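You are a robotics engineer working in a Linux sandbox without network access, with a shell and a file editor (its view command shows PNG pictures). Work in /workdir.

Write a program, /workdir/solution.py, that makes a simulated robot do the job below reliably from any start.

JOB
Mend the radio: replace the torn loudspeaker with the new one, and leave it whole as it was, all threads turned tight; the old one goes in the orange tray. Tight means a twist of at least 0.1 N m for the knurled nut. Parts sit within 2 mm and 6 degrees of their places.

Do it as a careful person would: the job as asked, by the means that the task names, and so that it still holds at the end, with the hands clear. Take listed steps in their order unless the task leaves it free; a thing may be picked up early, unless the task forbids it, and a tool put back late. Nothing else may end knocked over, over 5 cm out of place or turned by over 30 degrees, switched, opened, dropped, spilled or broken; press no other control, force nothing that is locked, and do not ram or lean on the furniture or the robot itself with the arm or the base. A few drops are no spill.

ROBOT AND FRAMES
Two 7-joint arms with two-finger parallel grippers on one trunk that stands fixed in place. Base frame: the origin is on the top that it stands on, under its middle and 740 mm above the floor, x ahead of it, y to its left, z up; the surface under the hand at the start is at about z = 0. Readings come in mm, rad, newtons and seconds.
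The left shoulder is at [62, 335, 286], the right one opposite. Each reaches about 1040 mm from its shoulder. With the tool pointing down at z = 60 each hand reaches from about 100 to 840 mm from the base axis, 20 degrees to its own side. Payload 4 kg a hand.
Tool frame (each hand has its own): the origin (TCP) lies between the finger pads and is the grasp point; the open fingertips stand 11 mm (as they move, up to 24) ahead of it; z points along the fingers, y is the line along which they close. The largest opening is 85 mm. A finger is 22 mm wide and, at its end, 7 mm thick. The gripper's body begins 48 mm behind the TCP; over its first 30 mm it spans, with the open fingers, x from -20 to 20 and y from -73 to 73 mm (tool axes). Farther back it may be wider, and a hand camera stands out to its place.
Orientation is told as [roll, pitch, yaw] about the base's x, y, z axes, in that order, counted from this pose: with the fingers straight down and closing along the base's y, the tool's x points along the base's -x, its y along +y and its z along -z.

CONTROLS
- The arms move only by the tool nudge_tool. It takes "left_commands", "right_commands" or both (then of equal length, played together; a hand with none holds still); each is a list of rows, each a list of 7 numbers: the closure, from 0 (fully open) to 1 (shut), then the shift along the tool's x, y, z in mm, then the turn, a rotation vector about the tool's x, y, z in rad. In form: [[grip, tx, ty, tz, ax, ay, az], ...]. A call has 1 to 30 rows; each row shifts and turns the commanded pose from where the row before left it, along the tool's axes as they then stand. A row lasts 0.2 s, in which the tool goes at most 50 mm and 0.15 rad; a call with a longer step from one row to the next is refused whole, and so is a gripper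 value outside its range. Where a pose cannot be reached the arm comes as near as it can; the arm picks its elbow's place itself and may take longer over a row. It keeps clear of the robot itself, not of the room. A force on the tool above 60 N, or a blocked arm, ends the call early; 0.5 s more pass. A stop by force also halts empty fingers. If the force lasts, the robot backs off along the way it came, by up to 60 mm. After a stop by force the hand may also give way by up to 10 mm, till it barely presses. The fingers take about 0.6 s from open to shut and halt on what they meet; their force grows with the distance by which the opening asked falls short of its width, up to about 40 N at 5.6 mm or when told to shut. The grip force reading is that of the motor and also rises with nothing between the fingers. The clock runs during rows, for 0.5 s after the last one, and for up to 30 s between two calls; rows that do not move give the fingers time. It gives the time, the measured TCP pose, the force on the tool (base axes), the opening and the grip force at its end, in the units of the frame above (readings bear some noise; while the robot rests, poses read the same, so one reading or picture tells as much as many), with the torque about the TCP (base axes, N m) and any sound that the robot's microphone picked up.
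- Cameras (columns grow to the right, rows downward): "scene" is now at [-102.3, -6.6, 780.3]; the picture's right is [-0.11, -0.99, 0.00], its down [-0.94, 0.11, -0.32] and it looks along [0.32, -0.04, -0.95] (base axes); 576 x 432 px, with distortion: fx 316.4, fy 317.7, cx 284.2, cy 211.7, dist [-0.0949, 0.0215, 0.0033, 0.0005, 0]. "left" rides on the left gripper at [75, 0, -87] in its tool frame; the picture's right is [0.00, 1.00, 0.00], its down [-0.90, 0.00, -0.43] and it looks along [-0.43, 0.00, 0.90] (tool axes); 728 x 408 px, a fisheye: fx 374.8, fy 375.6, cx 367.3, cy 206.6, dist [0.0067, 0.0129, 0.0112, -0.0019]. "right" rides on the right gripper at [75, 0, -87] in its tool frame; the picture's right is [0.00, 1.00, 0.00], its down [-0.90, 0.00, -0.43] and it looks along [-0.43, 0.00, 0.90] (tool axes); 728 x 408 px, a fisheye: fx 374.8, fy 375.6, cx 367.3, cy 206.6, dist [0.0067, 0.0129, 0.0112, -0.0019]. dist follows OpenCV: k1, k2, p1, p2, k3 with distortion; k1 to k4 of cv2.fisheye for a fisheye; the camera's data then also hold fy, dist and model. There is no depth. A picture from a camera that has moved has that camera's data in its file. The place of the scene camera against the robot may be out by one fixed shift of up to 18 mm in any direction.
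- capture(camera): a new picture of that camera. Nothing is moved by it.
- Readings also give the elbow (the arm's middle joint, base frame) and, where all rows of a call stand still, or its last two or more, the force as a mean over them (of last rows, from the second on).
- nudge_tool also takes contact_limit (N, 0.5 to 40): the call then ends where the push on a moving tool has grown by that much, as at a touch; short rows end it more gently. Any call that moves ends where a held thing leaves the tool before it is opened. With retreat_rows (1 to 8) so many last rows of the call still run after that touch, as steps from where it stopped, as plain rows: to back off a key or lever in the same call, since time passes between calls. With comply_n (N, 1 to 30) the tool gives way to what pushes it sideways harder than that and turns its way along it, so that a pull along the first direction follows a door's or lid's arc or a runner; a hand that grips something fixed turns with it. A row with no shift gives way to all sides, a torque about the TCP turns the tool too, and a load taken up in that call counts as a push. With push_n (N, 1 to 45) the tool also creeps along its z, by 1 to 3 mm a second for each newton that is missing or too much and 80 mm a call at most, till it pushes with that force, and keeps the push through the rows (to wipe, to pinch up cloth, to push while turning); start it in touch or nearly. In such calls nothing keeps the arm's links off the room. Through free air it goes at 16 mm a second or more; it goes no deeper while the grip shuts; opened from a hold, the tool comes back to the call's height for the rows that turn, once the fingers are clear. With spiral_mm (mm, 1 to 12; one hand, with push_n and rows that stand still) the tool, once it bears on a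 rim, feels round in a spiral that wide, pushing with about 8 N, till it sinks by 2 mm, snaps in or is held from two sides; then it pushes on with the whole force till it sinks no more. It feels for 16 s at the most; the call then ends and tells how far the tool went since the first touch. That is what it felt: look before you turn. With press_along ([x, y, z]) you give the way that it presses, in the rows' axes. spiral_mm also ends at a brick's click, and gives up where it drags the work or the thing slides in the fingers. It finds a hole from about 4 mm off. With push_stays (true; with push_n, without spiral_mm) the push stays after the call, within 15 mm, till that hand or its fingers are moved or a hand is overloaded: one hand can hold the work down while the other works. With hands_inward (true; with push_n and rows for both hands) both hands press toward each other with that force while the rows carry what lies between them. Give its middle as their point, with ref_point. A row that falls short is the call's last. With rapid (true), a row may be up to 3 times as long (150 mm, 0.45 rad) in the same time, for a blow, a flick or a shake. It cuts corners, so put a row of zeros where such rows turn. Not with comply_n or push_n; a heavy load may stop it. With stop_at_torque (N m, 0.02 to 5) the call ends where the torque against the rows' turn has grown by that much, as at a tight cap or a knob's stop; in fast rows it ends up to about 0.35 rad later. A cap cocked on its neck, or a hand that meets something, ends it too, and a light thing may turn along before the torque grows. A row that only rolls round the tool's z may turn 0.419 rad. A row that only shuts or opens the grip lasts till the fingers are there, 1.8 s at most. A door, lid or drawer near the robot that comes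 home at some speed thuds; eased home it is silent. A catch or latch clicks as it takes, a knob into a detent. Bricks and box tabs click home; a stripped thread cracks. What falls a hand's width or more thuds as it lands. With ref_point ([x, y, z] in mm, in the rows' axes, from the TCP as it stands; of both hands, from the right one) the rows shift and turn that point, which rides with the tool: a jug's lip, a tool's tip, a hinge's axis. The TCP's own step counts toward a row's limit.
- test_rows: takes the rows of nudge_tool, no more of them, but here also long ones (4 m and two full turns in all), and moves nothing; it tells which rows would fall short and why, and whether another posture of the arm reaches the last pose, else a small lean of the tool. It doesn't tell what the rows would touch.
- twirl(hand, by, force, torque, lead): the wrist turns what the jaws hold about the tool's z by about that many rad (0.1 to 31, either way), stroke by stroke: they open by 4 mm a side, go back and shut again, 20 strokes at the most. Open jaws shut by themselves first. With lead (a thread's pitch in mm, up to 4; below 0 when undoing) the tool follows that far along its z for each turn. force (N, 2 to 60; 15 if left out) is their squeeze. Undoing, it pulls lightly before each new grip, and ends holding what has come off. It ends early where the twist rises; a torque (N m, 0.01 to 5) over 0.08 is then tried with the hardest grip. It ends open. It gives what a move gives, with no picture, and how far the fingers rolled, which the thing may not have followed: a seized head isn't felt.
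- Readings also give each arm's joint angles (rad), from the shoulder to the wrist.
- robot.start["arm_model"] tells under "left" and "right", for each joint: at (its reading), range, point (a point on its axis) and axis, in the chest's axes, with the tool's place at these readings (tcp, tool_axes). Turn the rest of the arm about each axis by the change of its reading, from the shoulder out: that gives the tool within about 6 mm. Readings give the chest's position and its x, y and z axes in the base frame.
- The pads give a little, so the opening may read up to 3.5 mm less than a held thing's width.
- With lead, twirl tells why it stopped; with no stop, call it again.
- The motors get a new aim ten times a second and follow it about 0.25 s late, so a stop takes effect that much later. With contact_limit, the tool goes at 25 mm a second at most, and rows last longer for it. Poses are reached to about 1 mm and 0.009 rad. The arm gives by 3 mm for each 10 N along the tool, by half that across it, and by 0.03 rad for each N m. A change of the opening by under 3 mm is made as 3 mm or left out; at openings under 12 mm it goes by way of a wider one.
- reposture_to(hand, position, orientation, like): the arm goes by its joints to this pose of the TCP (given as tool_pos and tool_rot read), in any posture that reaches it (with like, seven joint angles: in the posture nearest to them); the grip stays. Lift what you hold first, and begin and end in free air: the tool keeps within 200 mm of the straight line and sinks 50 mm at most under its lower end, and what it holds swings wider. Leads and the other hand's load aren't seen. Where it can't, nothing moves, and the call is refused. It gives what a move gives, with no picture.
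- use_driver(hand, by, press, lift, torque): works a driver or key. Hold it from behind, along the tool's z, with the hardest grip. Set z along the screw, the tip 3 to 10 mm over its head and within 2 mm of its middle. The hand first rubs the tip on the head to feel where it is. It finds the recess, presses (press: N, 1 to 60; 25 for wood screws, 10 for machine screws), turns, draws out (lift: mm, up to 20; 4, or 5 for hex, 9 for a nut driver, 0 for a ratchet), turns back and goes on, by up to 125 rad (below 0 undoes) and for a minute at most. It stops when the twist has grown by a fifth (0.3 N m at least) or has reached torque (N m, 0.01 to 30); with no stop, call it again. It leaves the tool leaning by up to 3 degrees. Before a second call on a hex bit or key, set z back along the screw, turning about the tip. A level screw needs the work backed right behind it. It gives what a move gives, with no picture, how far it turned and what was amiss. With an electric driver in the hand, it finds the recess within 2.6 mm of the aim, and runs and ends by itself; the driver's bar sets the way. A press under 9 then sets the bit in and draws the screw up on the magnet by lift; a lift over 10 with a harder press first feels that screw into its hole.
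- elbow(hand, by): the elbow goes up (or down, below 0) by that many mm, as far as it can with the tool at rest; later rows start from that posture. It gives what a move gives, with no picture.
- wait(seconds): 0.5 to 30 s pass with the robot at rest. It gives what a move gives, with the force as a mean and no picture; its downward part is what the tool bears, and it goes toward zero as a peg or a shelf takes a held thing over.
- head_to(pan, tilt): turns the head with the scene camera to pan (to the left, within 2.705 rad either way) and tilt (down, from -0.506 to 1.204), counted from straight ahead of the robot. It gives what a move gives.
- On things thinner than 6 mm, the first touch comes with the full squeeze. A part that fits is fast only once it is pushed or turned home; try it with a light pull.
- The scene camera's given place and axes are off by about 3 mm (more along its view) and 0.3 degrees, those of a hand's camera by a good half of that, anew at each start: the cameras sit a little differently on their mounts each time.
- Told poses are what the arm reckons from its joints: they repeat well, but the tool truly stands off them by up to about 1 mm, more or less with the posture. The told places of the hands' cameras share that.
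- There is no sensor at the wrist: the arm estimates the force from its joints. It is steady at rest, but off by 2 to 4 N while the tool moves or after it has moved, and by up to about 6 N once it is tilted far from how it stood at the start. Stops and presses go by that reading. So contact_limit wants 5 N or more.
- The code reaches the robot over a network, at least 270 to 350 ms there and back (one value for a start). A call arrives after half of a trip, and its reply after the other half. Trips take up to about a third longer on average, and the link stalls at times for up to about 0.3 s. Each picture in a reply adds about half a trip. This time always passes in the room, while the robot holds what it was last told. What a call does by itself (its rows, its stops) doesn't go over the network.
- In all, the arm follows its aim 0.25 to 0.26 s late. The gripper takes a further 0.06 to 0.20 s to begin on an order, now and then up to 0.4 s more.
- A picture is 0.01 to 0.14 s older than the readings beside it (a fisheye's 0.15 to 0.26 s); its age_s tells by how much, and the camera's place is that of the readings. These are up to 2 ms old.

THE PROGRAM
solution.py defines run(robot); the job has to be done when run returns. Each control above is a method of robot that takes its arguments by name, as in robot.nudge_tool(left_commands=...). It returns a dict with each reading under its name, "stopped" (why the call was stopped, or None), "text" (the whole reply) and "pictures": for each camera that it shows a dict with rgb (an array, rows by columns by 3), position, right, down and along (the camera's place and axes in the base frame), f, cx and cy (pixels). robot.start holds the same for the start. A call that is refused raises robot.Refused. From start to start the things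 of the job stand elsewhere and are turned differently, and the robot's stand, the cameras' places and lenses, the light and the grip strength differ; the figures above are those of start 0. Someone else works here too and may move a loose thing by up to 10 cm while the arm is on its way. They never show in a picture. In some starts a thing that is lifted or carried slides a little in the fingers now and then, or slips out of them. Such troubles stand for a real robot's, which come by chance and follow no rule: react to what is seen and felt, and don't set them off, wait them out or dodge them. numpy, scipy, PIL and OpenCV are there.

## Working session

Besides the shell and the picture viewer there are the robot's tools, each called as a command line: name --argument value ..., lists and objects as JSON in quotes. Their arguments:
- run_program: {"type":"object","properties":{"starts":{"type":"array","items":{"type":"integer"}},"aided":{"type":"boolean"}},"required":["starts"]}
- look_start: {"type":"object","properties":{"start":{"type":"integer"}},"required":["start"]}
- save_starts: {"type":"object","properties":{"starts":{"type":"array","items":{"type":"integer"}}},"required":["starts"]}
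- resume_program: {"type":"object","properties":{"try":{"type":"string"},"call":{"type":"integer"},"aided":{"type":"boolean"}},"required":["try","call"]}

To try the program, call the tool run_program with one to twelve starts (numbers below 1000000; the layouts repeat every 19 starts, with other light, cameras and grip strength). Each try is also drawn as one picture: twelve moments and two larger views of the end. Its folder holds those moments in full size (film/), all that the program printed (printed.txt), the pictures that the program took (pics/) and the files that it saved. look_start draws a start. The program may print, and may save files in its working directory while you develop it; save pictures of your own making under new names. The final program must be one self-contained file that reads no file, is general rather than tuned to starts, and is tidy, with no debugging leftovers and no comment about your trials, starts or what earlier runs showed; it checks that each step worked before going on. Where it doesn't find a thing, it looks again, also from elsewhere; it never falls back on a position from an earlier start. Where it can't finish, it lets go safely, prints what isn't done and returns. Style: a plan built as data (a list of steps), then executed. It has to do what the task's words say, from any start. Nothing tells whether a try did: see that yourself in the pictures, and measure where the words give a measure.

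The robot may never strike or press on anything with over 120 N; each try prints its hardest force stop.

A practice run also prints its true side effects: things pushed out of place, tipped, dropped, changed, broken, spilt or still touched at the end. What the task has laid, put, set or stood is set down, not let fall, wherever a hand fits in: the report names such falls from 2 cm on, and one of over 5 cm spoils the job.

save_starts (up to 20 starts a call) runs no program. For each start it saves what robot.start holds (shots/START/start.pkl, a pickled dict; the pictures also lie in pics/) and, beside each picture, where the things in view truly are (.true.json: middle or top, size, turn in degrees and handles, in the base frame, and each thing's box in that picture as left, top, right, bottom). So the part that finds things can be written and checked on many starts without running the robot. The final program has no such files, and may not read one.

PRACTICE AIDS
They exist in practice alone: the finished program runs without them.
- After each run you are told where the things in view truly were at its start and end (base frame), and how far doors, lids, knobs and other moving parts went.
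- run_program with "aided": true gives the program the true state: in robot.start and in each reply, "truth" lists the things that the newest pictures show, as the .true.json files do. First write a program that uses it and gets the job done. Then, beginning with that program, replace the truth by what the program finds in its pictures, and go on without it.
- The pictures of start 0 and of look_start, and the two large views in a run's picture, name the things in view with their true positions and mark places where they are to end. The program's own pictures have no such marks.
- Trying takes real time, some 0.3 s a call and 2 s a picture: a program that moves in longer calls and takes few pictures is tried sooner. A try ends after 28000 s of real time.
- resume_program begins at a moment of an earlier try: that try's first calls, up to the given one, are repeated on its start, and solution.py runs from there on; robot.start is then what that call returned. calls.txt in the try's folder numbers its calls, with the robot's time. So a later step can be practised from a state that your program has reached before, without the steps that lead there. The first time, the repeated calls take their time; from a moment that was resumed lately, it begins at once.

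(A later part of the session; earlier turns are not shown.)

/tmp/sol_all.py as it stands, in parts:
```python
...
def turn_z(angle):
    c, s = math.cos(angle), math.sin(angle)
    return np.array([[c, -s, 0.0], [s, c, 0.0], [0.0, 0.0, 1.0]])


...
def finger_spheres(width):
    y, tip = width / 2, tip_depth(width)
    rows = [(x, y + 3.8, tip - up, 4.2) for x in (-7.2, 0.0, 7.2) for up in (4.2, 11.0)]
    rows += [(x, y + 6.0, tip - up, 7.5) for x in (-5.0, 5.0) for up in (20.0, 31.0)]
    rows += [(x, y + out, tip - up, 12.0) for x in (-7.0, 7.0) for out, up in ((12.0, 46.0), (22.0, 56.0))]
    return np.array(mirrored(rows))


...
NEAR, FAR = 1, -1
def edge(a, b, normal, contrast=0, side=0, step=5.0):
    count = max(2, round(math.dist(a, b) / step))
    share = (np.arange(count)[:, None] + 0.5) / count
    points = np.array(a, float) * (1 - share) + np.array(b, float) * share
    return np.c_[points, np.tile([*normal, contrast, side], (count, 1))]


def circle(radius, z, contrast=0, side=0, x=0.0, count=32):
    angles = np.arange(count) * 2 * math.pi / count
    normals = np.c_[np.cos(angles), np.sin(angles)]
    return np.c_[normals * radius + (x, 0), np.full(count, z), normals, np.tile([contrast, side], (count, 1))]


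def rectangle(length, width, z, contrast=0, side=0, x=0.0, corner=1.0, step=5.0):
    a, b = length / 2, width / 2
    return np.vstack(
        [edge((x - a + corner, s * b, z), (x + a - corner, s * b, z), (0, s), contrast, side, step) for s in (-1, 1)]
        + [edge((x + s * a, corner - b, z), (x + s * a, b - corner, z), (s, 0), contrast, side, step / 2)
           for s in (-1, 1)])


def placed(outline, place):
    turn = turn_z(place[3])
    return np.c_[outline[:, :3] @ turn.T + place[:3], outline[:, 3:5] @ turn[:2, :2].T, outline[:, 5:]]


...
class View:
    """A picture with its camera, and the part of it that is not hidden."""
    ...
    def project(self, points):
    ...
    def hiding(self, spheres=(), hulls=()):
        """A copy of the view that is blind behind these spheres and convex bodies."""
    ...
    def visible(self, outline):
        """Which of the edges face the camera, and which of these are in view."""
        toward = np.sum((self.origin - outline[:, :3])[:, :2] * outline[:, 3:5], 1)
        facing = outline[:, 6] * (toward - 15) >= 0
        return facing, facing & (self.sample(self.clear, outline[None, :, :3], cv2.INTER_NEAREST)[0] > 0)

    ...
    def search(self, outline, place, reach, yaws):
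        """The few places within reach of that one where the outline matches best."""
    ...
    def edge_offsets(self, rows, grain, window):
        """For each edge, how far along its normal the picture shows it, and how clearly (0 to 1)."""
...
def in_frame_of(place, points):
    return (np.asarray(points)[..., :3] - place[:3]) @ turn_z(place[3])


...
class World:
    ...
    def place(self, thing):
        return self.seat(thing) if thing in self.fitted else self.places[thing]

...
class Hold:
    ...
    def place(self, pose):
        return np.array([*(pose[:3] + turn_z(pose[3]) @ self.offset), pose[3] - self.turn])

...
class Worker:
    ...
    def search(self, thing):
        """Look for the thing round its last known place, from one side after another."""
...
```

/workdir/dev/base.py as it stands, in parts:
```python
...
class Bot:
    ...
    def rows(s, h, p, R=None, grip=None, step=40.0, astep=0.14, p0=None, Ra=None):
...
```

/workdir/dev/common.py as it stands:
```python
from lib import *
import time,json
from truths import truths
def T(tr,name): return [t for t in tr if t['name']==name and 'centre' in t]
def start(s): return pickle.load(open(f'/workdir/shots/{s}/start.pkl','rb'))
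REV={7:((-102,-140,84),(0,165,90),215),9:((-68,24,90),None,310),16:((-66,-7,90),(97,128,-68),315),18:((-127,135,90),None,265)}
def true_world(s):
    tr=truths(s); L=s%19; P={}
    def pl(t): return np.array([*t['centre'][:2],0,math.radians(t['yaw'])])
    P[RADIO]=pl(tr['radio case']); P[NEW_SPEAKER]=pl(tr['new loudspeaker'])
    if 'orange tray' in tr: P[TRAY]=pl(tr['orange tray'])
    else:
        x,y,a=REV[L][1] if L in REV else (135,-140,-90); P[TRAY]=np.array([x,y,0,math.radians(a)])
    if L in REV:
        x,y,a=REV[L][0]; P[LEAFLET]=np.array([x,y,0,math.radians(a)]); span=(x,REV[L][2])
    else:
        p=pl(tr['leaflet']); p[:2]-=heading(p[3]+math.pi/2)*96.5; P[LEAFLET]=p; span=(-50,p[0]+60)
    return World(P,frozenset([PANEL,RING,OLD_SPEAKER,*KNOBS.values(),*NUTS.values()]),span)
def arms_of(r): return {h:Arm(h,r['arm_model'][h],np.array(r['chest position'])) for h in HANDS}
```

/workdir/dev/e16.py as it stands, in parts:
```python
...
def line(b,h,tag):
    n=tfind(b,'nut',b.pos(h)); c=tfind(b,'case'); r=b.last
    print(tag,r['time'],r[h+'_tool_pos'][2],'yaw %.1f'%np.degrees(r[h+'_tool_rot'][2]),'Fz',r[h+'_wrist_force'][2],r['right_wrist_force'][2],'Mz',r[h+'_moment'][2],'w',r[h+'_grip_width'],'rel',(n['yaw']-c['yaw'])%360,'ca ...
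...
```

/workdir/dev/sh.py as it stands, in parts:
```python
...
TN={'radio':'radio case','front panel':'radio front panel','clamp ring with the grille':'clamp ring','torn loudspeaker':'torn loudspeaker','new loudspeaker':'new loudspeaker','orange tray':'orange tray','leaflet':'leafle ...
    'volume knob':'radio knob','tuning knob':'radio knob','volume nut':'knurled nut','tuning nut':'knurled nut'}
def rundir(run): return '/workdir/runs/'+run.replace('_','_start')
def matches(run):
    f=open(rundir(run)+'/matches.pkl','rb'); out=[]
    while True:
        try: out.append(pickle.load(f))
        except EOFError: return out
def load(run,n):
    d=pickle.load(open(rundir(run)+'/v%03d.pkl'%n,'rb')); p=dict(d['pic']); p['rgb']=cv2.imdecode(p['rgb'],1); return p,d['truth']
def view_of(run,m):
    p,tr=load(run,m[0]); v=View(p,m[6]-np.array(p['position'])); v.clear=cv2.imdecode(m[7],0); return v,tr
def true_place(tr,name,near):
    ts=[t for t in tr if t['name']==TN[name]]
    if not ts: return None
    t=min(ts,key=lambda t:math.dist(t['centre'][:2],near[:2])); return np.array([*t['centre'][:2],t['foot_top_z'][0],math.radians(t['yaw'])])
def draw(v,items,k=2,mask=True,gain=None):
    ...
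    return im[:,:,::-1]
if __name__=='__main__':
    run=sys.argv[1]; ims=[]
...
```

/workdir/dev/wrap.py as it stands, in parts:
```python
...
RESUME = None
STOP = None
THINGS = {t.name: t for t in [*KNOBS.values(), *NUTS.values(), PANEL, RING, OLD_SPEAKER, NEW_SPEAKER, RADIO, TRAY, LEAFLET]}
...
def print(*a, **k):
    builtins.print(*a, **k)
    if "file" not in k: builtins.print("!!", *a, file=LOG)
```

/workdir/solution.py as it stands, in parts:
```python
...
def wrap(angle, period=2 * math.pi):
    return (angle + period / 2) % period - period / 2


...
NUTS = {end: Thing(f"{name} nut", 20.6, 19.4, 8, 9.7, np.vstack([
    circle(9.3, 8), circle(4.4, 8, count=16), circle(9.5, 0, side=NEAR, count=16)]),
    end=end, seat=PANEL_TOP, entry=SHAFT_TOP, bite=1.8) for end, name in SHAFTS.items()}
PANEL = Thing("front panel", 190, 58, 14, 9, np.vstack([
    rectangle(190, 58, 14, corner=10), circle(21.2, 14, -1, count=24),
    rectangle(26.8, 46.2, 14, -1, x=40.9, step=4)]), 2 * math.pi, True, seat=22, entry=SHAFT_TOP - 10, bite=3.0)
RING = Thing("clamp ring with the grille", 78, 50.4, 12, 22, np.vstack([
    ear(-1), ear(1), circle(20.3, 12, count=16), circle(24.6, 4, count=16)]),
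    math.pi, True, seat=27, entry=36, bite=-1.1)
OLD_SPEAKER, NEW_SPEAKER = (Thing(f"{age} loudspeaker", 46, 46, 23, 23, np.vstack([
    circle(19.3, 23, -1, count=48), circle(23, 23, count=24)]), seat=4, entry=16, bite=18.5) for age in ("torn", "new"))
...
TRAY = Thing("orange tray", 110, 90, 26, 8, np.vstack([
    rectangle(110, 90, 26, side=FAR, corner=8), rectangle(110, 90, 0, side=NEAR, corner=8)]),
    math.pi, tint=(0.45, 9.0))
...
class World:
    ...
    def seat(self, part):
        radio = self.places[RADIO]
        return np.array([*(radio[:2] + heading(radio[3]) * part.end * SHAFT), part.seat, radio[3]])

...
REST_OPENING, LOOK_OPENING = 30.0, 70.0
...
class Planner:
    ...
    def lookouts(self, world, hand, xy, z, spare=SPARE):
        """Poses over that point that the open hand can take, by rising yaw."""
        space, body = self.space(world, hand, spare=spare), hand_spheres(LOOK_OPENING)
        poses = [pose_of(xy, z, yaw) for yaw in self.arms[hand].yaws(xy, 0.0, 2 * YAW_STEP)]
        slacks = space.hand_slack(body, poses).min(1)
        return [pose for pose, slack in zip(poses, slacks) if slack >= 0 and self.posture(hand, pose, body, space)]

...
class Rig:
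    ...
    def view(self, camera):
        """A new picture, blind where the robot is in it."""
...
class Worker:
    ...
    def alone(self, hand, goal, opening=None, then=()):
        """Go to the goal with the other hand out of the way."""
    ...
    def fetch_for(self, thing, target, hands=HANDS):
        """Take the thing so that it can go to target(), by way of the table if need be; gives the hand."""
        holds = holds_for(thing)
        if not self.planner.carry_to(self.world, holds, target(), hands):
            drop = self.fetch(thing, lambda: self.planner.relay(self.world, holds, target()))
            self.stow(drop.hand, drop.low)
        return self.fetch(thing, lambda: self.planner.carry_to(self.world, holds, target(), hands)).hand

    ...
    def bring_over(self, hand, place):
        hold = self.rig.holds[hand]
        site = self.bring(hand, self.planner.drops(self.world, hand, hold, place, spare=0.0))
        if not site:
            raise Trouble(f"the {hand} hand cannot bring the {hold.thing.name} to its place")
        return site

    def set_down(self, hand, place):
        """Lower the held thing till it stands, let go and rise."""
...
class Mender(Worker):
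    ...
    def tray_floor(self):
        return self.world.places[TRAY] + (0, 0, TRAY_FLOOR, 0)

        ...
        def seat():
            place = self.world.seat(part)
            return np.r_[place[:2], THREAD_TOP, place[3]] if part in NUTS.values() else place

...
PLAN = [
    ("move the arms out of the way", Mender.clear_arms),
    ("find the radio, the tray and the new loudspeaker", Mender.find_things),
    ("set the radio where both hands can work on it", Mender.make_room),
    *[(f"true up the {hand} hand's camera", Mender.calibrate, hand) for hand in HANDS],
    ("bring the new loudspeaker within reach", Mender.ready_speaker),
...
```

View /tmp/o.png

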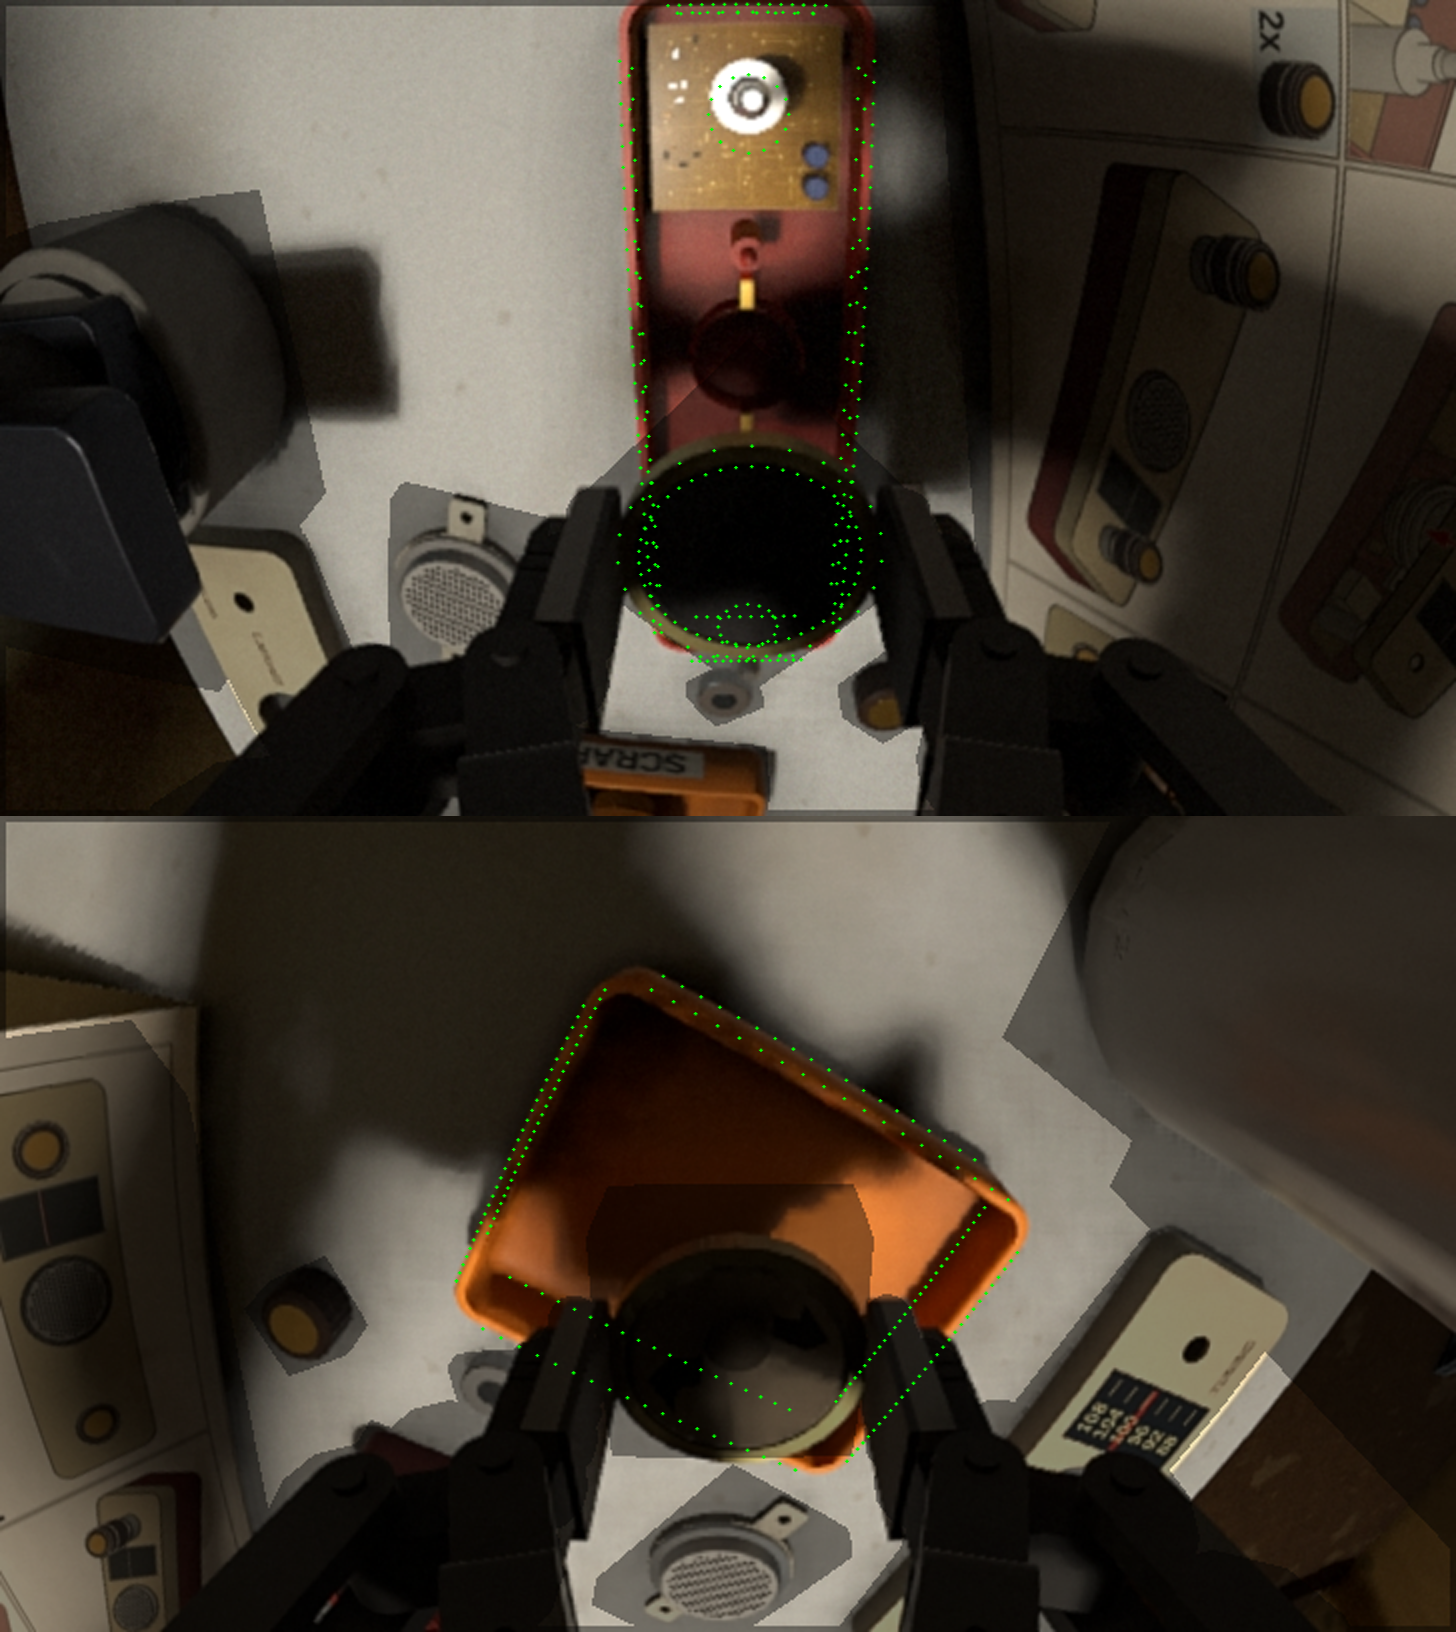

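```bash
cd /workdir; grep "^==" runs/025_start0/log.txt | tail -4; cat > dev/mk.sh <<'E'
#!/bin/bash
# usage: mk.sh [RESUME python expr] [STOP] [extra file]
cd /workdir; cat src/*.py dev/wrap.py $3 | sed "s|^RESUME = None|RESUME = ${1:-None}|; s|^STOP = None|STOP = ${2:-None}|" > solution.py; python3 -m py_compile solution.py
E
cat > dev/x1.py <<'E'
def photos(m, points, zs, yaws):
    for xy in points:
        for z in zs:
            poses = m.planner.lookouts(m.world, "left", xy, z)
            for yaw in yaws:
                pose = min(poses, key=lambda p: abs(p[3] - yaw))
                m.alone("left", pose, LOOK_OPENING); m.rig.view("left")
        yaws = yaws[::-1]
def radio_photos(m):
    photos(m, [m.world.seat(p)[:2] for p in (PANEL, *NUTS.values())], [100.0], [0.0, 1.57, 3.14, 4.7])
def part_photos(m, thing):
    photos(m, [m.world.places[thing][:2]], [85.0, 150.0], [0.0, 1.57, 3.14])
def drop(m):
    hand = m.fetch_for(OLD_SPEAKER, m.tray_floor); m.bring_over(hand, m.tray_floor()); m.rig.view(hand); m.set_down(hand, m.tray_floor())
PLAN[11:] = [("a", radio_photos), PLAN[11], ("b", radio_photos), ("t", part_photos, TRAY), ("drop", drop), ("c", radio_photos), ("d", part_photos, NEW_SPEAKER), ("e", part_photos, RING), ("f", part_photos, PANEL)]
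E
dev/mk.sh '("025_start0",11)' None dev/x1.py
```

```text
== 9 unscrew the tuning nut (after call 112, t 351)
== 10 lift off the front panel (after call 161, t 522)
== 11 lift out the clamp ring with the grille (after call 172, t 554)
== 12 lay the torn loudspeaker in the tray (after call 181, t 574)
```

resume_program --try "025_start0" --call 172 --aided true

```text
start 0: the program ran to its end; ended at 752 s after 104 calls; force stops 0; side effects: none; picture: runs/026_start0/film.png
truly, at the start (base frame, mm): radio case middle [195.0, -25.0, 29.0], turned -87.0 degrees; new loudspeaker middle [163.0, 142.0, 12.0], turned -171.0 degrees; speaker grille middle [195.0, -25.0, 34.0], turned -87.0 degrees; radio front panel middle [195.0, -25.0, 29.0], turned -87.0 degrees; knurled nut middle [191.0, 45.0, 40.0], turned -87.0 degrees; radio knob middle [191.0, 45.0, 56.0], turned -87.0 degrees; knurled nut middle [198.0, -95.0, 40.0], turned -87.0 degrees; radio knob middle [198.0, -95.0, 56.0], turned -87.0 degrees; orange tray top [80.0, -190.0, 4.0], turned -90.0 degrees; leaflet middle [351.0, 28.0, 133.0], turned -87.0 degrees; orange tray middle [80.0, -190.0, 13.0], turned -90.0 degrees
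truly, at the end (base frame, mm): radio case middle [198.0, -28.0, 29.0], turned -87.0 degrees; new loudspeaker middle [163.0, 142.0, 12.0], turned -171.0 degrees; clamp ring middle [-30.0, -120.0, 2.0], turned -90.0 degrees; speaker grille middle [-30.0, -121.0, 7.0], turned -90.0 degrees; radio front panel middle [194.0, -241.0, 7.0], turned -90.0 degrees; knurled nut middle [74.0, -107.0, 4.0], turned 91.0 degrees; radio knob middle [119.0, -75.0, 8.0], turned -105.0 degrees; knurled nut middle [60.0, 106.0, 4.0], turned -74.0 degrees; radio knob middle [120.0, 74.0, 8.0], turned -75.0 degrees; torn loudspeaker middle [80.0, -194.0, 16.0], turned 136.0 degrees; orange tray top [80.0, -190.0, 4.0], turned -90.0 degrees; orange tray middle [80.0, -190.0, 13.0], turned -90.0 degrees; leaflet middle [351.0, 28.0, 133.0], turned -87.0 degrees
Traceback (most recent call last):
  File "solution.py", line 1834, in run
    ok = carry_out(m, spy, *step)
  File "solution.py", line 1759, in carry_out
    action(mender, *things)
    ~~~~~~^^^^^^^^^^^^^^^^^
  File "solution.py", line 1856, in part_photos
    photos(m, [m.world.places[thing][:2]], [85.0, 150.0], [0.0, 1.57, 3.14])
    ~~~~~~^^^^^^^^^^^^^^^^^^^^^^^^^^^^^^^^^^^^^^^^^^^^^^^^^^^^^^^^^^^^^^^^^^
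  File "solution.py", line 1850, in photos
    pose = min(poses, key=lambda p: abs(p[3] - yaw))
ValueError: min() iterable argument is empty
```

```bash
cd /workdir; grep -E "capture|^==" runs/026_start0/log.txt | cut -c1-60 | awk '{printf "%s %s; ", $1,$2}'; cat > dev/rc.py <<'E'
from sh import *
def shifts_of(run):
    st=pickle.load(open(sorted(glob.glob(rundir(run)+'/state*.pkl'))[-1],'rb')); return st['shifts']
def calview(run,n):
    p,tr=load(run,n); ax=np.array([p['right'],p['down'],p['along']]).T
    cam=[l.split()[2] for l in open(rundir(run)+'/log.txt') if l.startswith(f'{n} capture')][0]
    C=np.array([[0,1,0],[-0.9,0,-0.43],[-0.43,0,0.9]]).T; C/=np.linalg.norm(C,axis=0)
    return View(p,ax@C.T@shifts_of(run)[cam]),tr
def ortho(v,place,z,a,b,k):
    xs=np.arange(-a,a,1/k); ys=np.arange(b,-b,-1/k); X,Y=np.meshgrid(xs,ys)
    P=np.stack([X,Y,0*X+z],-1)@turn_z(place[3]).T+place[:3]
    im=cv2.remap(v.rgb,v.project(P),None,cv2.INTER_CUBIC); return np.clip((im/255).clip(0)**0.7*255*1.2,0,255).astype(np.uint8)[:,:,::-1].copy()
if __name__=='__main__':
    run,z=sys.argv[1],float(sys.argv[2]); ims=[]
    for n in sys.argv[3:]:
        v,tr=calview(run,int(n)); pl=true_place(tr,'radio',(0,0)); im=ortho(v,pl,z,105,36,6)
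        for x in range(-100,101,10): cv2.line(im,((x+105)*6,0),((x+105)*6,14 if x%50 else 30),(0,255,0),1)
        for y in range(-30,31,10): cv2.line(im,(0,(36-y)*6),(14,(36-y)*6),(0,255,0),1)
        cv2.putText(im,n+str(in_frame_of(pl,v.origin).round()),(20,50),0,0.6,(0,255,255)); ims.append(im)
    cv2.imwrite('/tmp/o.png',np.vstack(ims))
E
```

```text
== 11; 174 capture; 176 capture; 178 capture; 180 capture; 182 capture; 184 capture; 186 capture; 188 capture; 190 capture; 192 capture; 194 capture; 196 capture; == 12; 198 capture; == 13; 207 capture; 209 capture; 211 capture; 213 capture; 215 capture; 217 capture; 219 capture; 221 capture; 223 capture; 225 capture; 227 capture; 229 capture; == 14; 232 capture; 234 capture; 236 capture; 238 capture; 240 capture; 242 capture; == 15; 244 capture; 249 capture; == 16; 254 capture; 256 capture; 258 capture; 260 capture; 262 capture; 264 capture; 266 capture; 268 capture; 270 capture; 272 capture; 274 capture; 276 capture; == 17; 
```

```bash
cd /workdir/dev; python3 rc.py 026_0 20 254 258 264 274
```

```text
(no output)
```

View /tmp/o.png

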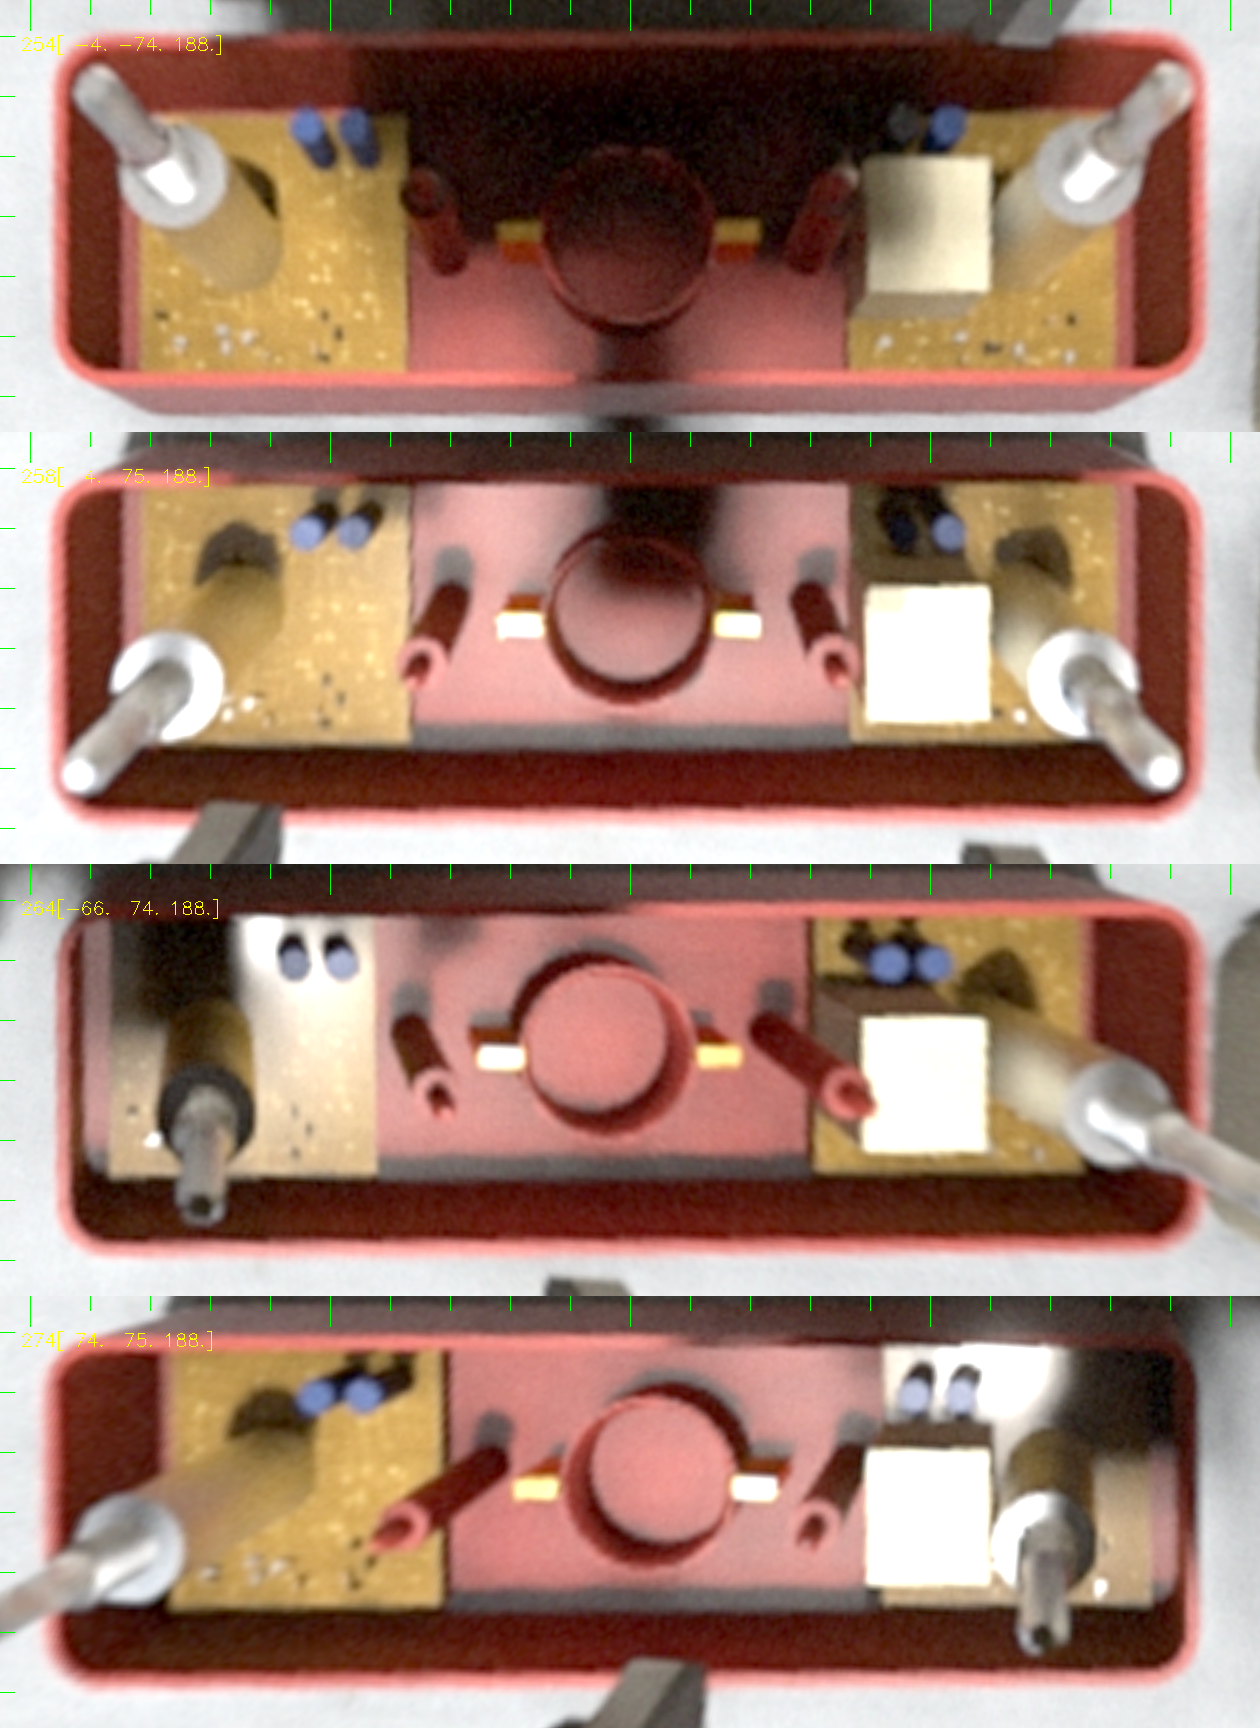

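```bash
cd /workdir/dev; cat > ba.py <<'E'
from rc import *
def bundle(groups,shots,iters=(5,4,3,3,2.5,2.5),free_z=False,prior=1.0):
    """groups: {name: rows}; shots: [(view, place)]; each group gets a normal offset and a height"""
    names=list(groups); G={n:groups[n].copy() for n in names}; tot={n:np.zeros(2) for n in names}; P=[p.copy() for v,p in shots]; P0=[p.copy() for p in P]
    N=2*len(names)+3*len(shots)
    for px in iters:
        A=[];b=[];w=[];gi=[];sc=[]
        for k,(v,_) in enumerate(shots):
            for g,n in enumerate(names):
                whole=placed(G[n],P[k]); f,s=v.visible(whole); rows=whole[s]
                if not len(rows): continue
                grain=v.grain(P[k][:3]+(0,0,20)); off,cl=v.edge_offsets(rows,grain,px*grain)
                lever,ray,nn=rows[:,:2]-P[k][:2],rows[:,:3]-v.origin,rows[:,3:5]
                a=np.zeros((len(rows),N)); a[:,2*g]=1; a[:,2*g+1]=np.sum(ray[:,:2]*nn,1)/-ray[:,2]
                o=2*len(names)+3*k; a[:,o:o+2]=nn; a[:,o+2]=lever[:,0]*nn[:,1]-lever[:,1]*nn[:,0]
                A.append(a);b.append(off);w.append(cl);gi+=[g]*len(rows);sc+=[grain]*len(rows)
        A=np.vstack(A);b=np.concatenate(b);w=np.concatenate(w);gi=np.array(gi);sc=np.array(sc); x=np.zeros(N)
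        reg=np.r_[np.full(2*len(names),0.05),np.tile([prior,prior,prior*1000],len(shots))]; x0=np.r_[np.zeros(2*len(names)),np.concatenate([(p0-p)[[0,1,3]] for p0,p in zip(P0,P)])]
        for s in (px/2,px/4,0.6,0.6):
            ww=w/(1+((b-A@x)/(s*sc))**2); x=np.linalg.solve(A.T*ww@A+np.diag(reg),A.T*ww@b+reg*x0)
        for g,n in enumerate(names): G[n][:,:2]+=x[2*g]*G[n][:,3:5]; G[n][:,2]+=x[2*g+1]; tot[n]+=x[2*g:2*g+2]
        for k in range(len(shots)): o=2*len(names)+3*k; P[k][[0,1,3]]+=x[o:o+3]
    sup=w*np.exp(-((b-A@x)/(0.25+sc))**2)
    for g,n in enumerate(names): print(f'{n:22s} out {tot[n][0]:+.2f} z {G[n][0,2]:.2f} ({tot[n][1]:+.2f}) support {sup[gi==g].mean():.2f} n {np.sum(gi==g)}')
    d=np.array(P)-np.array(P0); print('pose change mean',d.mean(0),'sd',d.std(0)); return G,P
def masked(run,n):
    v,tr=calview(run,n); ax=v.axes; C=np.array([[0,1,0],[-0.9,0,-0.43],[-0.43,0,0.9]]).T; C/=np.linalg.norm(C,axis=0); R=ax@C.T
    l=[l for l in open(rundir(run)+'/log.txt') if re.match(r'\d+ t',l) and int(l.split()[0])<n][-1]; w=float(re.search(r' w([\d.]+)',l).group(1))
    tcp=np.array(v.picture['position'])-R@(75,0,-87); sp=finger_spheres(w); sp=np.c_[sp[:,:3]@R.T+tcp,sp[:,3]]
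    return v.hiding(sp),tr
import re
def both(f): return np.vstack([f(-1),f(1)])
E
cat > b1.py <<'E'
from ba import *
shots=[]
for n in range(254,277,2):
    v,tr=masked('026_0',n); shots.append((v,true_place(tr,'radio',(0,0))))
def ends(x,hw,z,c,inward=False,step=3): return both(lambda e:edge((e*x,-hw,z),(e*x,hw,z),(-e if inward else e,0),c,step=step))
def sides(x0,x1,y,z,c,side=0,step=5): return both(lambda s:edge((x0,s*y,z),(x1,s*y,z),(0,s),c,side,step=step))
g={'rim out sides':sides(-85,85,29,22,0),'rim out ends':ends(95,19,22,0),'rim in sides':sides(-85,85,27,22,-1),'rim in ends':ends(93,19,22,-1),
 'foot near':sides(-85,85,29,0,0,NEAR),
 'pcb inner':ends(40,20,5,0,True),'pcb outer':ends(88,18,5,0),'pcb sides far':np.vstack([sides(42,86,24,5,1,FAR),sides(-86,-42,24,5,1,FAR)]),
 'block x0':edge((39,-10,20),(39,10,20),(-1,0),1,step=2),'block x1':edge((60,-10,20),(60,10,20),(1,0),1,step=2),'block sides':sides(40,59,11,20,1,step=2),
 'brass sides':np.vstack([sides(16,22,2,10,1,step=2),sides(-22,-16,2,10,1,step=2)]),'brass out':ends(23,1.5,10,1,step=1),'brass in':ends(15,1.5,10,1,True,step=1),
 'collar':both(lambda e:circle(8.3,33,0,x=e*70,count=20)),'shaft top':both(lambda e:circle(3,58,0,x=e*70,count=10)),
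 'socket':circle(15,12,0),'socket floor far':circle(13.5,3,1,FAR),'boss':both(lambda e:circle(3.6,27,0,x=e*33,count=10))}
G,P=bundle(g,shots); print(np.array(P)[:,[0,1,3]].T)
E
python3 b1.py
```

```text
rim out sides          out +0.08 z 21.12 (-0.88) support 0.80 n 743
rim out ends           out +0.04 z 21.43 (-0.57) support 0.63 n 267
rim in sides           out -0.12 z 21.24 (-0.76) support 0.69 n 745
rim in ends            out -0.15 z 21.63 (-0.37) support 0.66 n 271
foot near              out -0.01 z -0.12 (-0.12) support 0.77 n 204
pcb inner              out +0.01 z 5.04 (+0.04) support 0.55 n 291
pcb outer              out +0.03 z 5.82 (+0.82) support 0.42 n 258
pcb sides far          out +0.34 z 5.53 (+0.53) support 0.69 n 248
block x0               out -0.73 z 19.38 (-0.62) support 0.72 n 110
block x1               out +0.31 z 19.27 (-0.73) support 0.73 n 109
block sides            out +0.00 z 23.95 (+3.95) support 0.32 n 210
brass sides            out -0.22 z 12.33 (+2.33) support 0.86 n 144
brass out              out -0.24 z 12.62 (+2.62) support 0.75 n 69
brass in               out -0.12 z 12.35 (+2.35) support 0.74 n 72
collar                 out -0.15 z 33.51 (+0.51) support 0.62 n 436
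shaft top              out -1.24 z 57.67 (-0.33) support 0.59 n 210
socket                 out -0.05 z 9.90 (-2.10) support 0.68 n 384
socket floor far       out -0.14 z 3.54 (+0.54) support 0.74 n 247
boss                   out +0.40 z 26.30 (-0.70) support 0.61 n 230
pose change mean [0.77 0.52 0.   0.  ] sd [0.16 0.24 0.   0.  ]
[[198.73 198.72 198.57 198.75 198.71 198.78 198.87 199.18 198.63 198.96 198.74 198.63]
 [-27.76 -27.22 -27.53 -27.47 -27.06 -27.45 -27.48 -27.88 -27.43 -27.34 -27.27 -27.85]
 [ -1.52  -1.52  -1.52  -1.52  -1.51  -1.51  -1.51  -1.51  -1.51  -1.52  -1.52  -1.52]]
```

```bash
cd /workdir/dev; cat > rc2.py <<'E'
from ba import *
def tile(run,n,name,dz,a=40,k=4,ms=True):
    v,tr=calview(run,n); pl=true_place(tr,name,v.origin); 
    if pl is None: return np.zeros((2*a*k,2*a*k,3),np.uint8)
    if not THINGS[name].period: pl[3]=math.atan2(*(pl[:2]-v.origin[:2])[::-1])+math.pi/2
    im=ortho(v,pl,dz,a,a,k); im=np.clip(im*(235/np.percentile(im,99)),0,255).astype(np.uint8)
    for m in matches(run) if ms else ():
        if m[0]==n and m[1]==name:
            pts=placed(m[2],m[8])[:,:3]; pts=v.origin+(pts-v.origin)*((pl[2]+dz-v.origin[2])/(pts[:,2:]-v.origin[2]))
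            for x,y,_ in in_frame_of(pl,pts): cv2.circle(im,(round((x+a)*k),round((a-y)*k)),1,(0,255,0),-1)
            break
    cv2.drawMarker(im,(a*k,a*k),(0,0,255),0,12); cv2.putText(im,f'{run} {n} {in_frame_of(pl,v.origin).round()}',(3,14),0,0.45,(0,255,255)); return im
def grid(ims,c):
    ims=ims+[ims[0]*0]*(-len(ims)%c); cv2.imwrite('/tmp/o.png',np.vstack([np.hstack(ims[i:i+c]) for i in range(0,len(ims),c)]))
if __name__=='__main__':
    N,O='new loudspeaker','torn loudspeaker'
    grid([tile('025_1',n,t,23) for n,t in ((210,O),(229,O),(241,N),(254,N),(246,N),(259,N),(193,O))]+[tile('026_0',n,t,23) for n,t in ((207,O),(211,O),(219,O),(223,N),(227,N))],4)
E
python3 rc2.py
```

```text
(no output)
```

View /tmp/o.png

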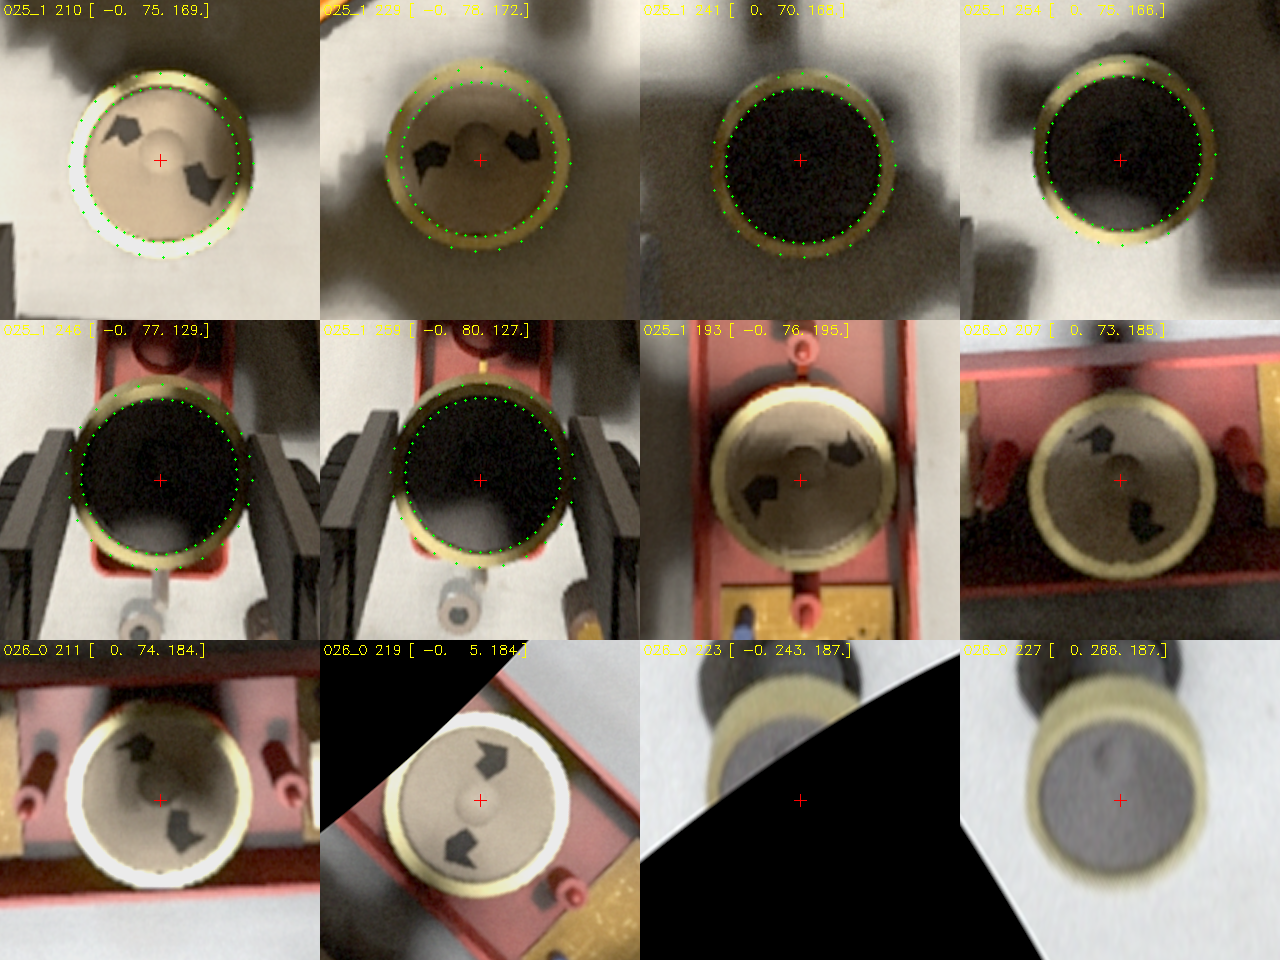

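```bash
cd /workdir/dev; cat > b2.py <<'E'
from ba import *
def caps(run): return [int(l.split()[0]) for l in open(rundir(run)+'/log.txt') if re.match(r'\d+ capture (left|right)',l)]
def shots_for(name,cond,runs=('025_0','025_1','025_7','025_15','026_0'),far=130):
    out=[]
    for run in runs:
        for n in caps(run):
            p,tr=load(run,n); ts=[t for t in tr if t['name']==TN[name] and t['tilt']<2 and cond(t,tr) and math.dist(t['centre'][:2],p['position'][:2])<far]
            for t in ts:
                v,_=masked(run,n); pl=np.array([*t['centre'][:2],t['foot_top_z'][0],math.radians(t['yaw'])])
                if v.visible(placed(circle(8,10),pl))[1].all(): out.append((v,pl))
    print(name,len(out)); return out
def ends(x,hw,z,c,inward=False,step=3,side=0): return both(lambda e:edge((e*x,-hw,z),(e*x,hw,z),(-e if inward else e,0),c,side,step=step))
def sides(x0,x1,y,z,c,side=0,step=5): return both(lambda s:edge((x0,s*y,z),(x1,s*y,z),(0,s),c,side,step=step))
def has(tr,n,f): return any(t['name']==n and f(t) for t in tr)
if __name__=='__main__':
  which=sys.argv[1:]
  if 'sp' in which:
    for nm in ('new loudspeaker','torn loudspeaker'):
        sh=shots_for(nm,lambda t,tr:not has(tr,'clamp ring',lambda r:r['foot_top_z'][0]>20) or t['foot_top_z'][0]==0)
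        bundle({'in':circle(19.3,23,-1,count=48),'out far':circle(23,23,0,FAR,count=48),'out near':circle(23,19,0,NEAR,count=48)},sh,prior=0.3)
  if 'tray' in which:
    sh=shots_for('orange tray',lambda t,tr:True,far=170)
    bundle({'far':rectangle(110,90,26,0,FAR,corner=8),'near top':rectangle(110,90,26,0,NEAR,corner=8),'near foot':rectangle(110,90,0,0,NEAR,corner=8),'in':rectangle(102,82,26,-1,corner=8),'floor far':rectangle(102,82,4,1,FAR,corner=8)},sh,prior=0.3)
  if 'ring' in which:
    sh=shots_for('clamp ring with the grille',lambda t,tr:t['foot_top_z'][0]==0 or not has(tr,'radio front panel',lambda r:r['foot_top_z'][0]==22))
    e=lambda f:np.vstack([f(-1),f(1)])
    bundle({'ear sides':e(lambda k:sides(k*28,k*37.5,6,4,0,step=1.6)),'ear ends':ends(39,4.5,4,0,step=1.2),'holes':e(lambda k:circle(2.1,4,-1,x=k*33,count=12)),
      'grille top far':circle(20.3,12,0,FAR),'grille top near':circle(20.3,12,0,NEAR),'ring far':circle(24.6,4,0,FAR),'ring near':circle(24.6,0,0,NEAR),'mesh':circle(18,12,-1)},sh,prior=0.3)
  if 'panel' in which:
    sh=shots_for('front panel',lambda t,tr:True)
    bundle({'out far':rectangle(190,58,14,0,FAR,corner=10),'out near':rectangle(190,58,14,0,NEAR,corner=10),'foot near':rectangle(190,58,0,0,NEAR,corner=10),'hole':circle(21.2,14,-1),'dial':rectangle(26.8,46.2,14,-1,x=40.9,step=4),'shaft holes':both(lambda k:circle(4.5,14,-1,x=k*70,count=14))},sh,prior=0.3)
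  if 'knob' in which:
    sh=shots_for('volume knob',lambda t,tr:True,far=110)
    bundle({'cap':circle(8.1,16,1),'top far':circle(11,16,0,FAR),'top near':circle(11,16,0,NEAR),'foot near':circle(12,0,0,NEAR)},sh,prior=0.3)
  if 'nut' in which:
    sh=shots_for('volume nut',lambda t,tr:not has(tr,'radio knob',lambda r:math.dist(r['centre'][:2],t['centre'][:2])<5),far=110)
    bundle({'top far':circle(9.3,8,0,FAR),'top near':circle(9.3,8,0,NEAR),'hole':circle(4.4,8,0,count=16),'foot near':circle(9.5,0,0,NEAR)},sh,prior=0.3)
  if 'case' in which:
    sh=shots_for('radio',lambda t,tr:not has(tr,'radio front panel',lambda r:r['foot_top_z'][0]==22))
    g={'rim out sides':sides(-85,85,29,22,0),'rim out ends':ends(95,19,22,0),'rim in sides':sides(-85,85,27,22,-1),'rim in ends':ends(93,19,22,-1),'foot near':sides(-85,85,29,0,0,NEAR),
     'pcb inner':ends(40,20,5.6,0,True),'pcb outer':ends(88,18,5.6,0),'pcb outer far':ends(88,18,5.6,1,side=FAR),'pcb sides far':np.vstack([sides(42,86,24,5.6,1,FAR),sides(-86,-42,24,5.6,1,FAR)]),
     'block x0':edge((40,-9,20),(40,9,20),(-1,0),1,step=2),'block x1':edge((60,-9,20),(60,9,20),(1,0),1,step=2),'block y0':edge((41,-12,20),(59,-12,20),(0,-1),1,step=2),'block y1':edge((41,10,20),(59,10,20),(0,1),1,step=2),
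     'collar':both(lambda e:circle(8.1,34,0,x=e*70,count=20)),'collar far':both(lambda e:circle(8.1,34,0,FAR,x=e*70,count=20)),'shaft top':both(lambda e:circle(2,58,0,x=e*70,count=10)),'shaft far':both(lambda e:circle(3,57,0,FAR,x=e*70,count=12))}
    bundle(g,sh,prior=0.3)
E
(python3 b2.py sp tray ring > /tmp/f1.txt 2>&1 &); python3 b2.py panel knob nut case; sleep 5; cat /tmp/f1.txt
```

```text
front panel 63
out far                out +0.14 z 13.74 (-0.26) support 0.75 n 4114
out near               out -0.13 z 12.93 (-1.07) support 0.85 n 1217
foot near              out +0.36 z 0.81 (+0.81) support 0.83 n 1220
hole                   out +0.14 z 13.60 (-0.40) support 0.57 n 1946
dial                   out -0.06 z 13.77 (-0.23) support 0.90 n 3358
shaft holes            out +0.07 z 13.52 (-0.48) support 0.31 n 1553
pose change mean [ 0.19  0.01  0.   -0.  ] sd [0.98 1.25 0.   0.  ]
volume knob 84
cap                    out -0.02 z 16.04 (+0.04) support 0.88 n 2684
top far                out +0.74 z 14.26 (-1.74) support 0.75 n 1791
top near               out -0.50 z 16.03 (+0.03) support 0.64 n 881
foot near              out -0.39 z -0.39 (-0.39) support 0.65 n 866
pose change mean [0.33 0.19 0.   0.  ] sd [0.78 0.9  0.   0.  ]
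volume nut 36
top far                out +0.09 z 8.19 (+0.19) support 0.69 n 738
top near               out +0.12 z 8.52 (+0.52) support 0.76 n 413
hole                   out +0.04 z 8.35 (+0.35) support 0.77 n 576
foot near              out +0.05 z 0.13 (+0.13) support 0.61 n 412
pose change mean [ 0.58  0.2   0.   -0.  ] sd [0.75 0.99 0.   0.  ]
radio 54
rim out sides          out +0.10 z 21.17 (-0.83) support 0.76 n 3425
rim out ends           out +0.04 z 21.38 (-0.62) support 0.61 n 995
rim in sides           out -0.12 z 21.31 (-0.69) support 0.67 n 3432
rim in ends            out -0.18 z 21.61 (-0.39) support 0.63 n 1031
foot near              out -0.19 z -0.71 (-0.71) support 0.75 n 632
pcb inner              out +0.00 z 5.28 (-0.32) support 0.49 n 1337
pcb outer              out -0.02 z 6.33 (+0.73) support 0.41 n 1152
pcb outer far          out -0.11 z 7.86 (+2.26) support 0.36 n 1152
pcb sides far          out +0.15 z 5.97 (+0.37) support 0.62 n 1369
block x0               out +0.25 z 19.60 (-0.40) support 0.66 n 459
block x1               out +0.11 z 19.77 (-0.23) support 0.73 n 459
block y0               out +1.22 z 19.51 (-0.49) support 0.76 n 459
block y1               out -0.75 z 19.44 (-0.56) support 0.80 n 459
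collar                 out +0.06 z 33.54 (-0.46) support 0.65 n 1960
collar far             out +0.03 z 33.71 (-0.29) support 0.64 n 1313
shaft top              out -0.14 z 57.60 (-0.40) support 0.60 n 980
shaft far              out +0.52 z 55.48 (-1.52) support 0.60 n 784
pose change mean [ 0.53  0.28  0.   -0.  ] sd [0.66 0.68 0.   0.01]
new loudspeaker 25
in                     out +0.51 z 22.40 (-0.60) support 0.84 n 1191
out far                out +0.05 z 22.29 (-0.71) support 0.76 n 733
out near               out +0.42 z 23.08 (+4.08) support 0.75 n 395
pose change mean [0.63 0.69 0.   0.  ] sd [0.37 0.63 0.   0.  ]
torn loudspeaker 45
in                     out +0.51 z 23.02 (+0.02) support 0.67 n 2156
out far                out +0.07 z 22.79 (-0.21) support 0.76 n 1389
out near               out -0.62 z 16.28 (-2.72) support 0.63 n 705
pose change mean [ 0.54 -0.17  0.    0.  ] sd [1.01 0.82 0.   0.  ]
orange tray 52
far                    out -0.01 z 24.84 (-1.16) support 0.69 n 3571
near top               out -0.25 z 25.66 (-0.34) support 0.72 n 826
near foot              out -0.25 z 3.06 (+3.06) support 0.73 n 835
in                     out +1.22 z 25.27 (-0.73) support 0.67 n 3890
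floor far              out +0.32 z 1.37 (-2.63) support 0.32 n 3203
pose change mean [0.63 0.02 0.   0.  ] sd [0.82 1.   0.   0.  ]
clamp ring with the grille 19
ear sides              out +0.19 z 3.22 (-0.78) support 0.86 n 432
ear ends               out +0.16 z 3.52 (-0.48) support 0.80 n 287
holes                  out -0.02 z 3.51 (-0.49) support 0.88 n 432
grille top far         out +0.70 z 10.91 (-1.09) support 0.60 n 396
grille top near        out -0.40 z 12.11 (+0.11) support 0.70 n 192
ring far               out +0.32 z 5.87 (+1.87) support 0.69 n 404
ring near              out +0.63 z 2.92 (+2.92) support 0.53 n 179
mesh                   out -0.29 z 12.14 (+0.14) support 0.31 n 597
pose change mean [0.58 0.21 0.   0.  ] sd [0.97 0.48 0.   0.01]
```

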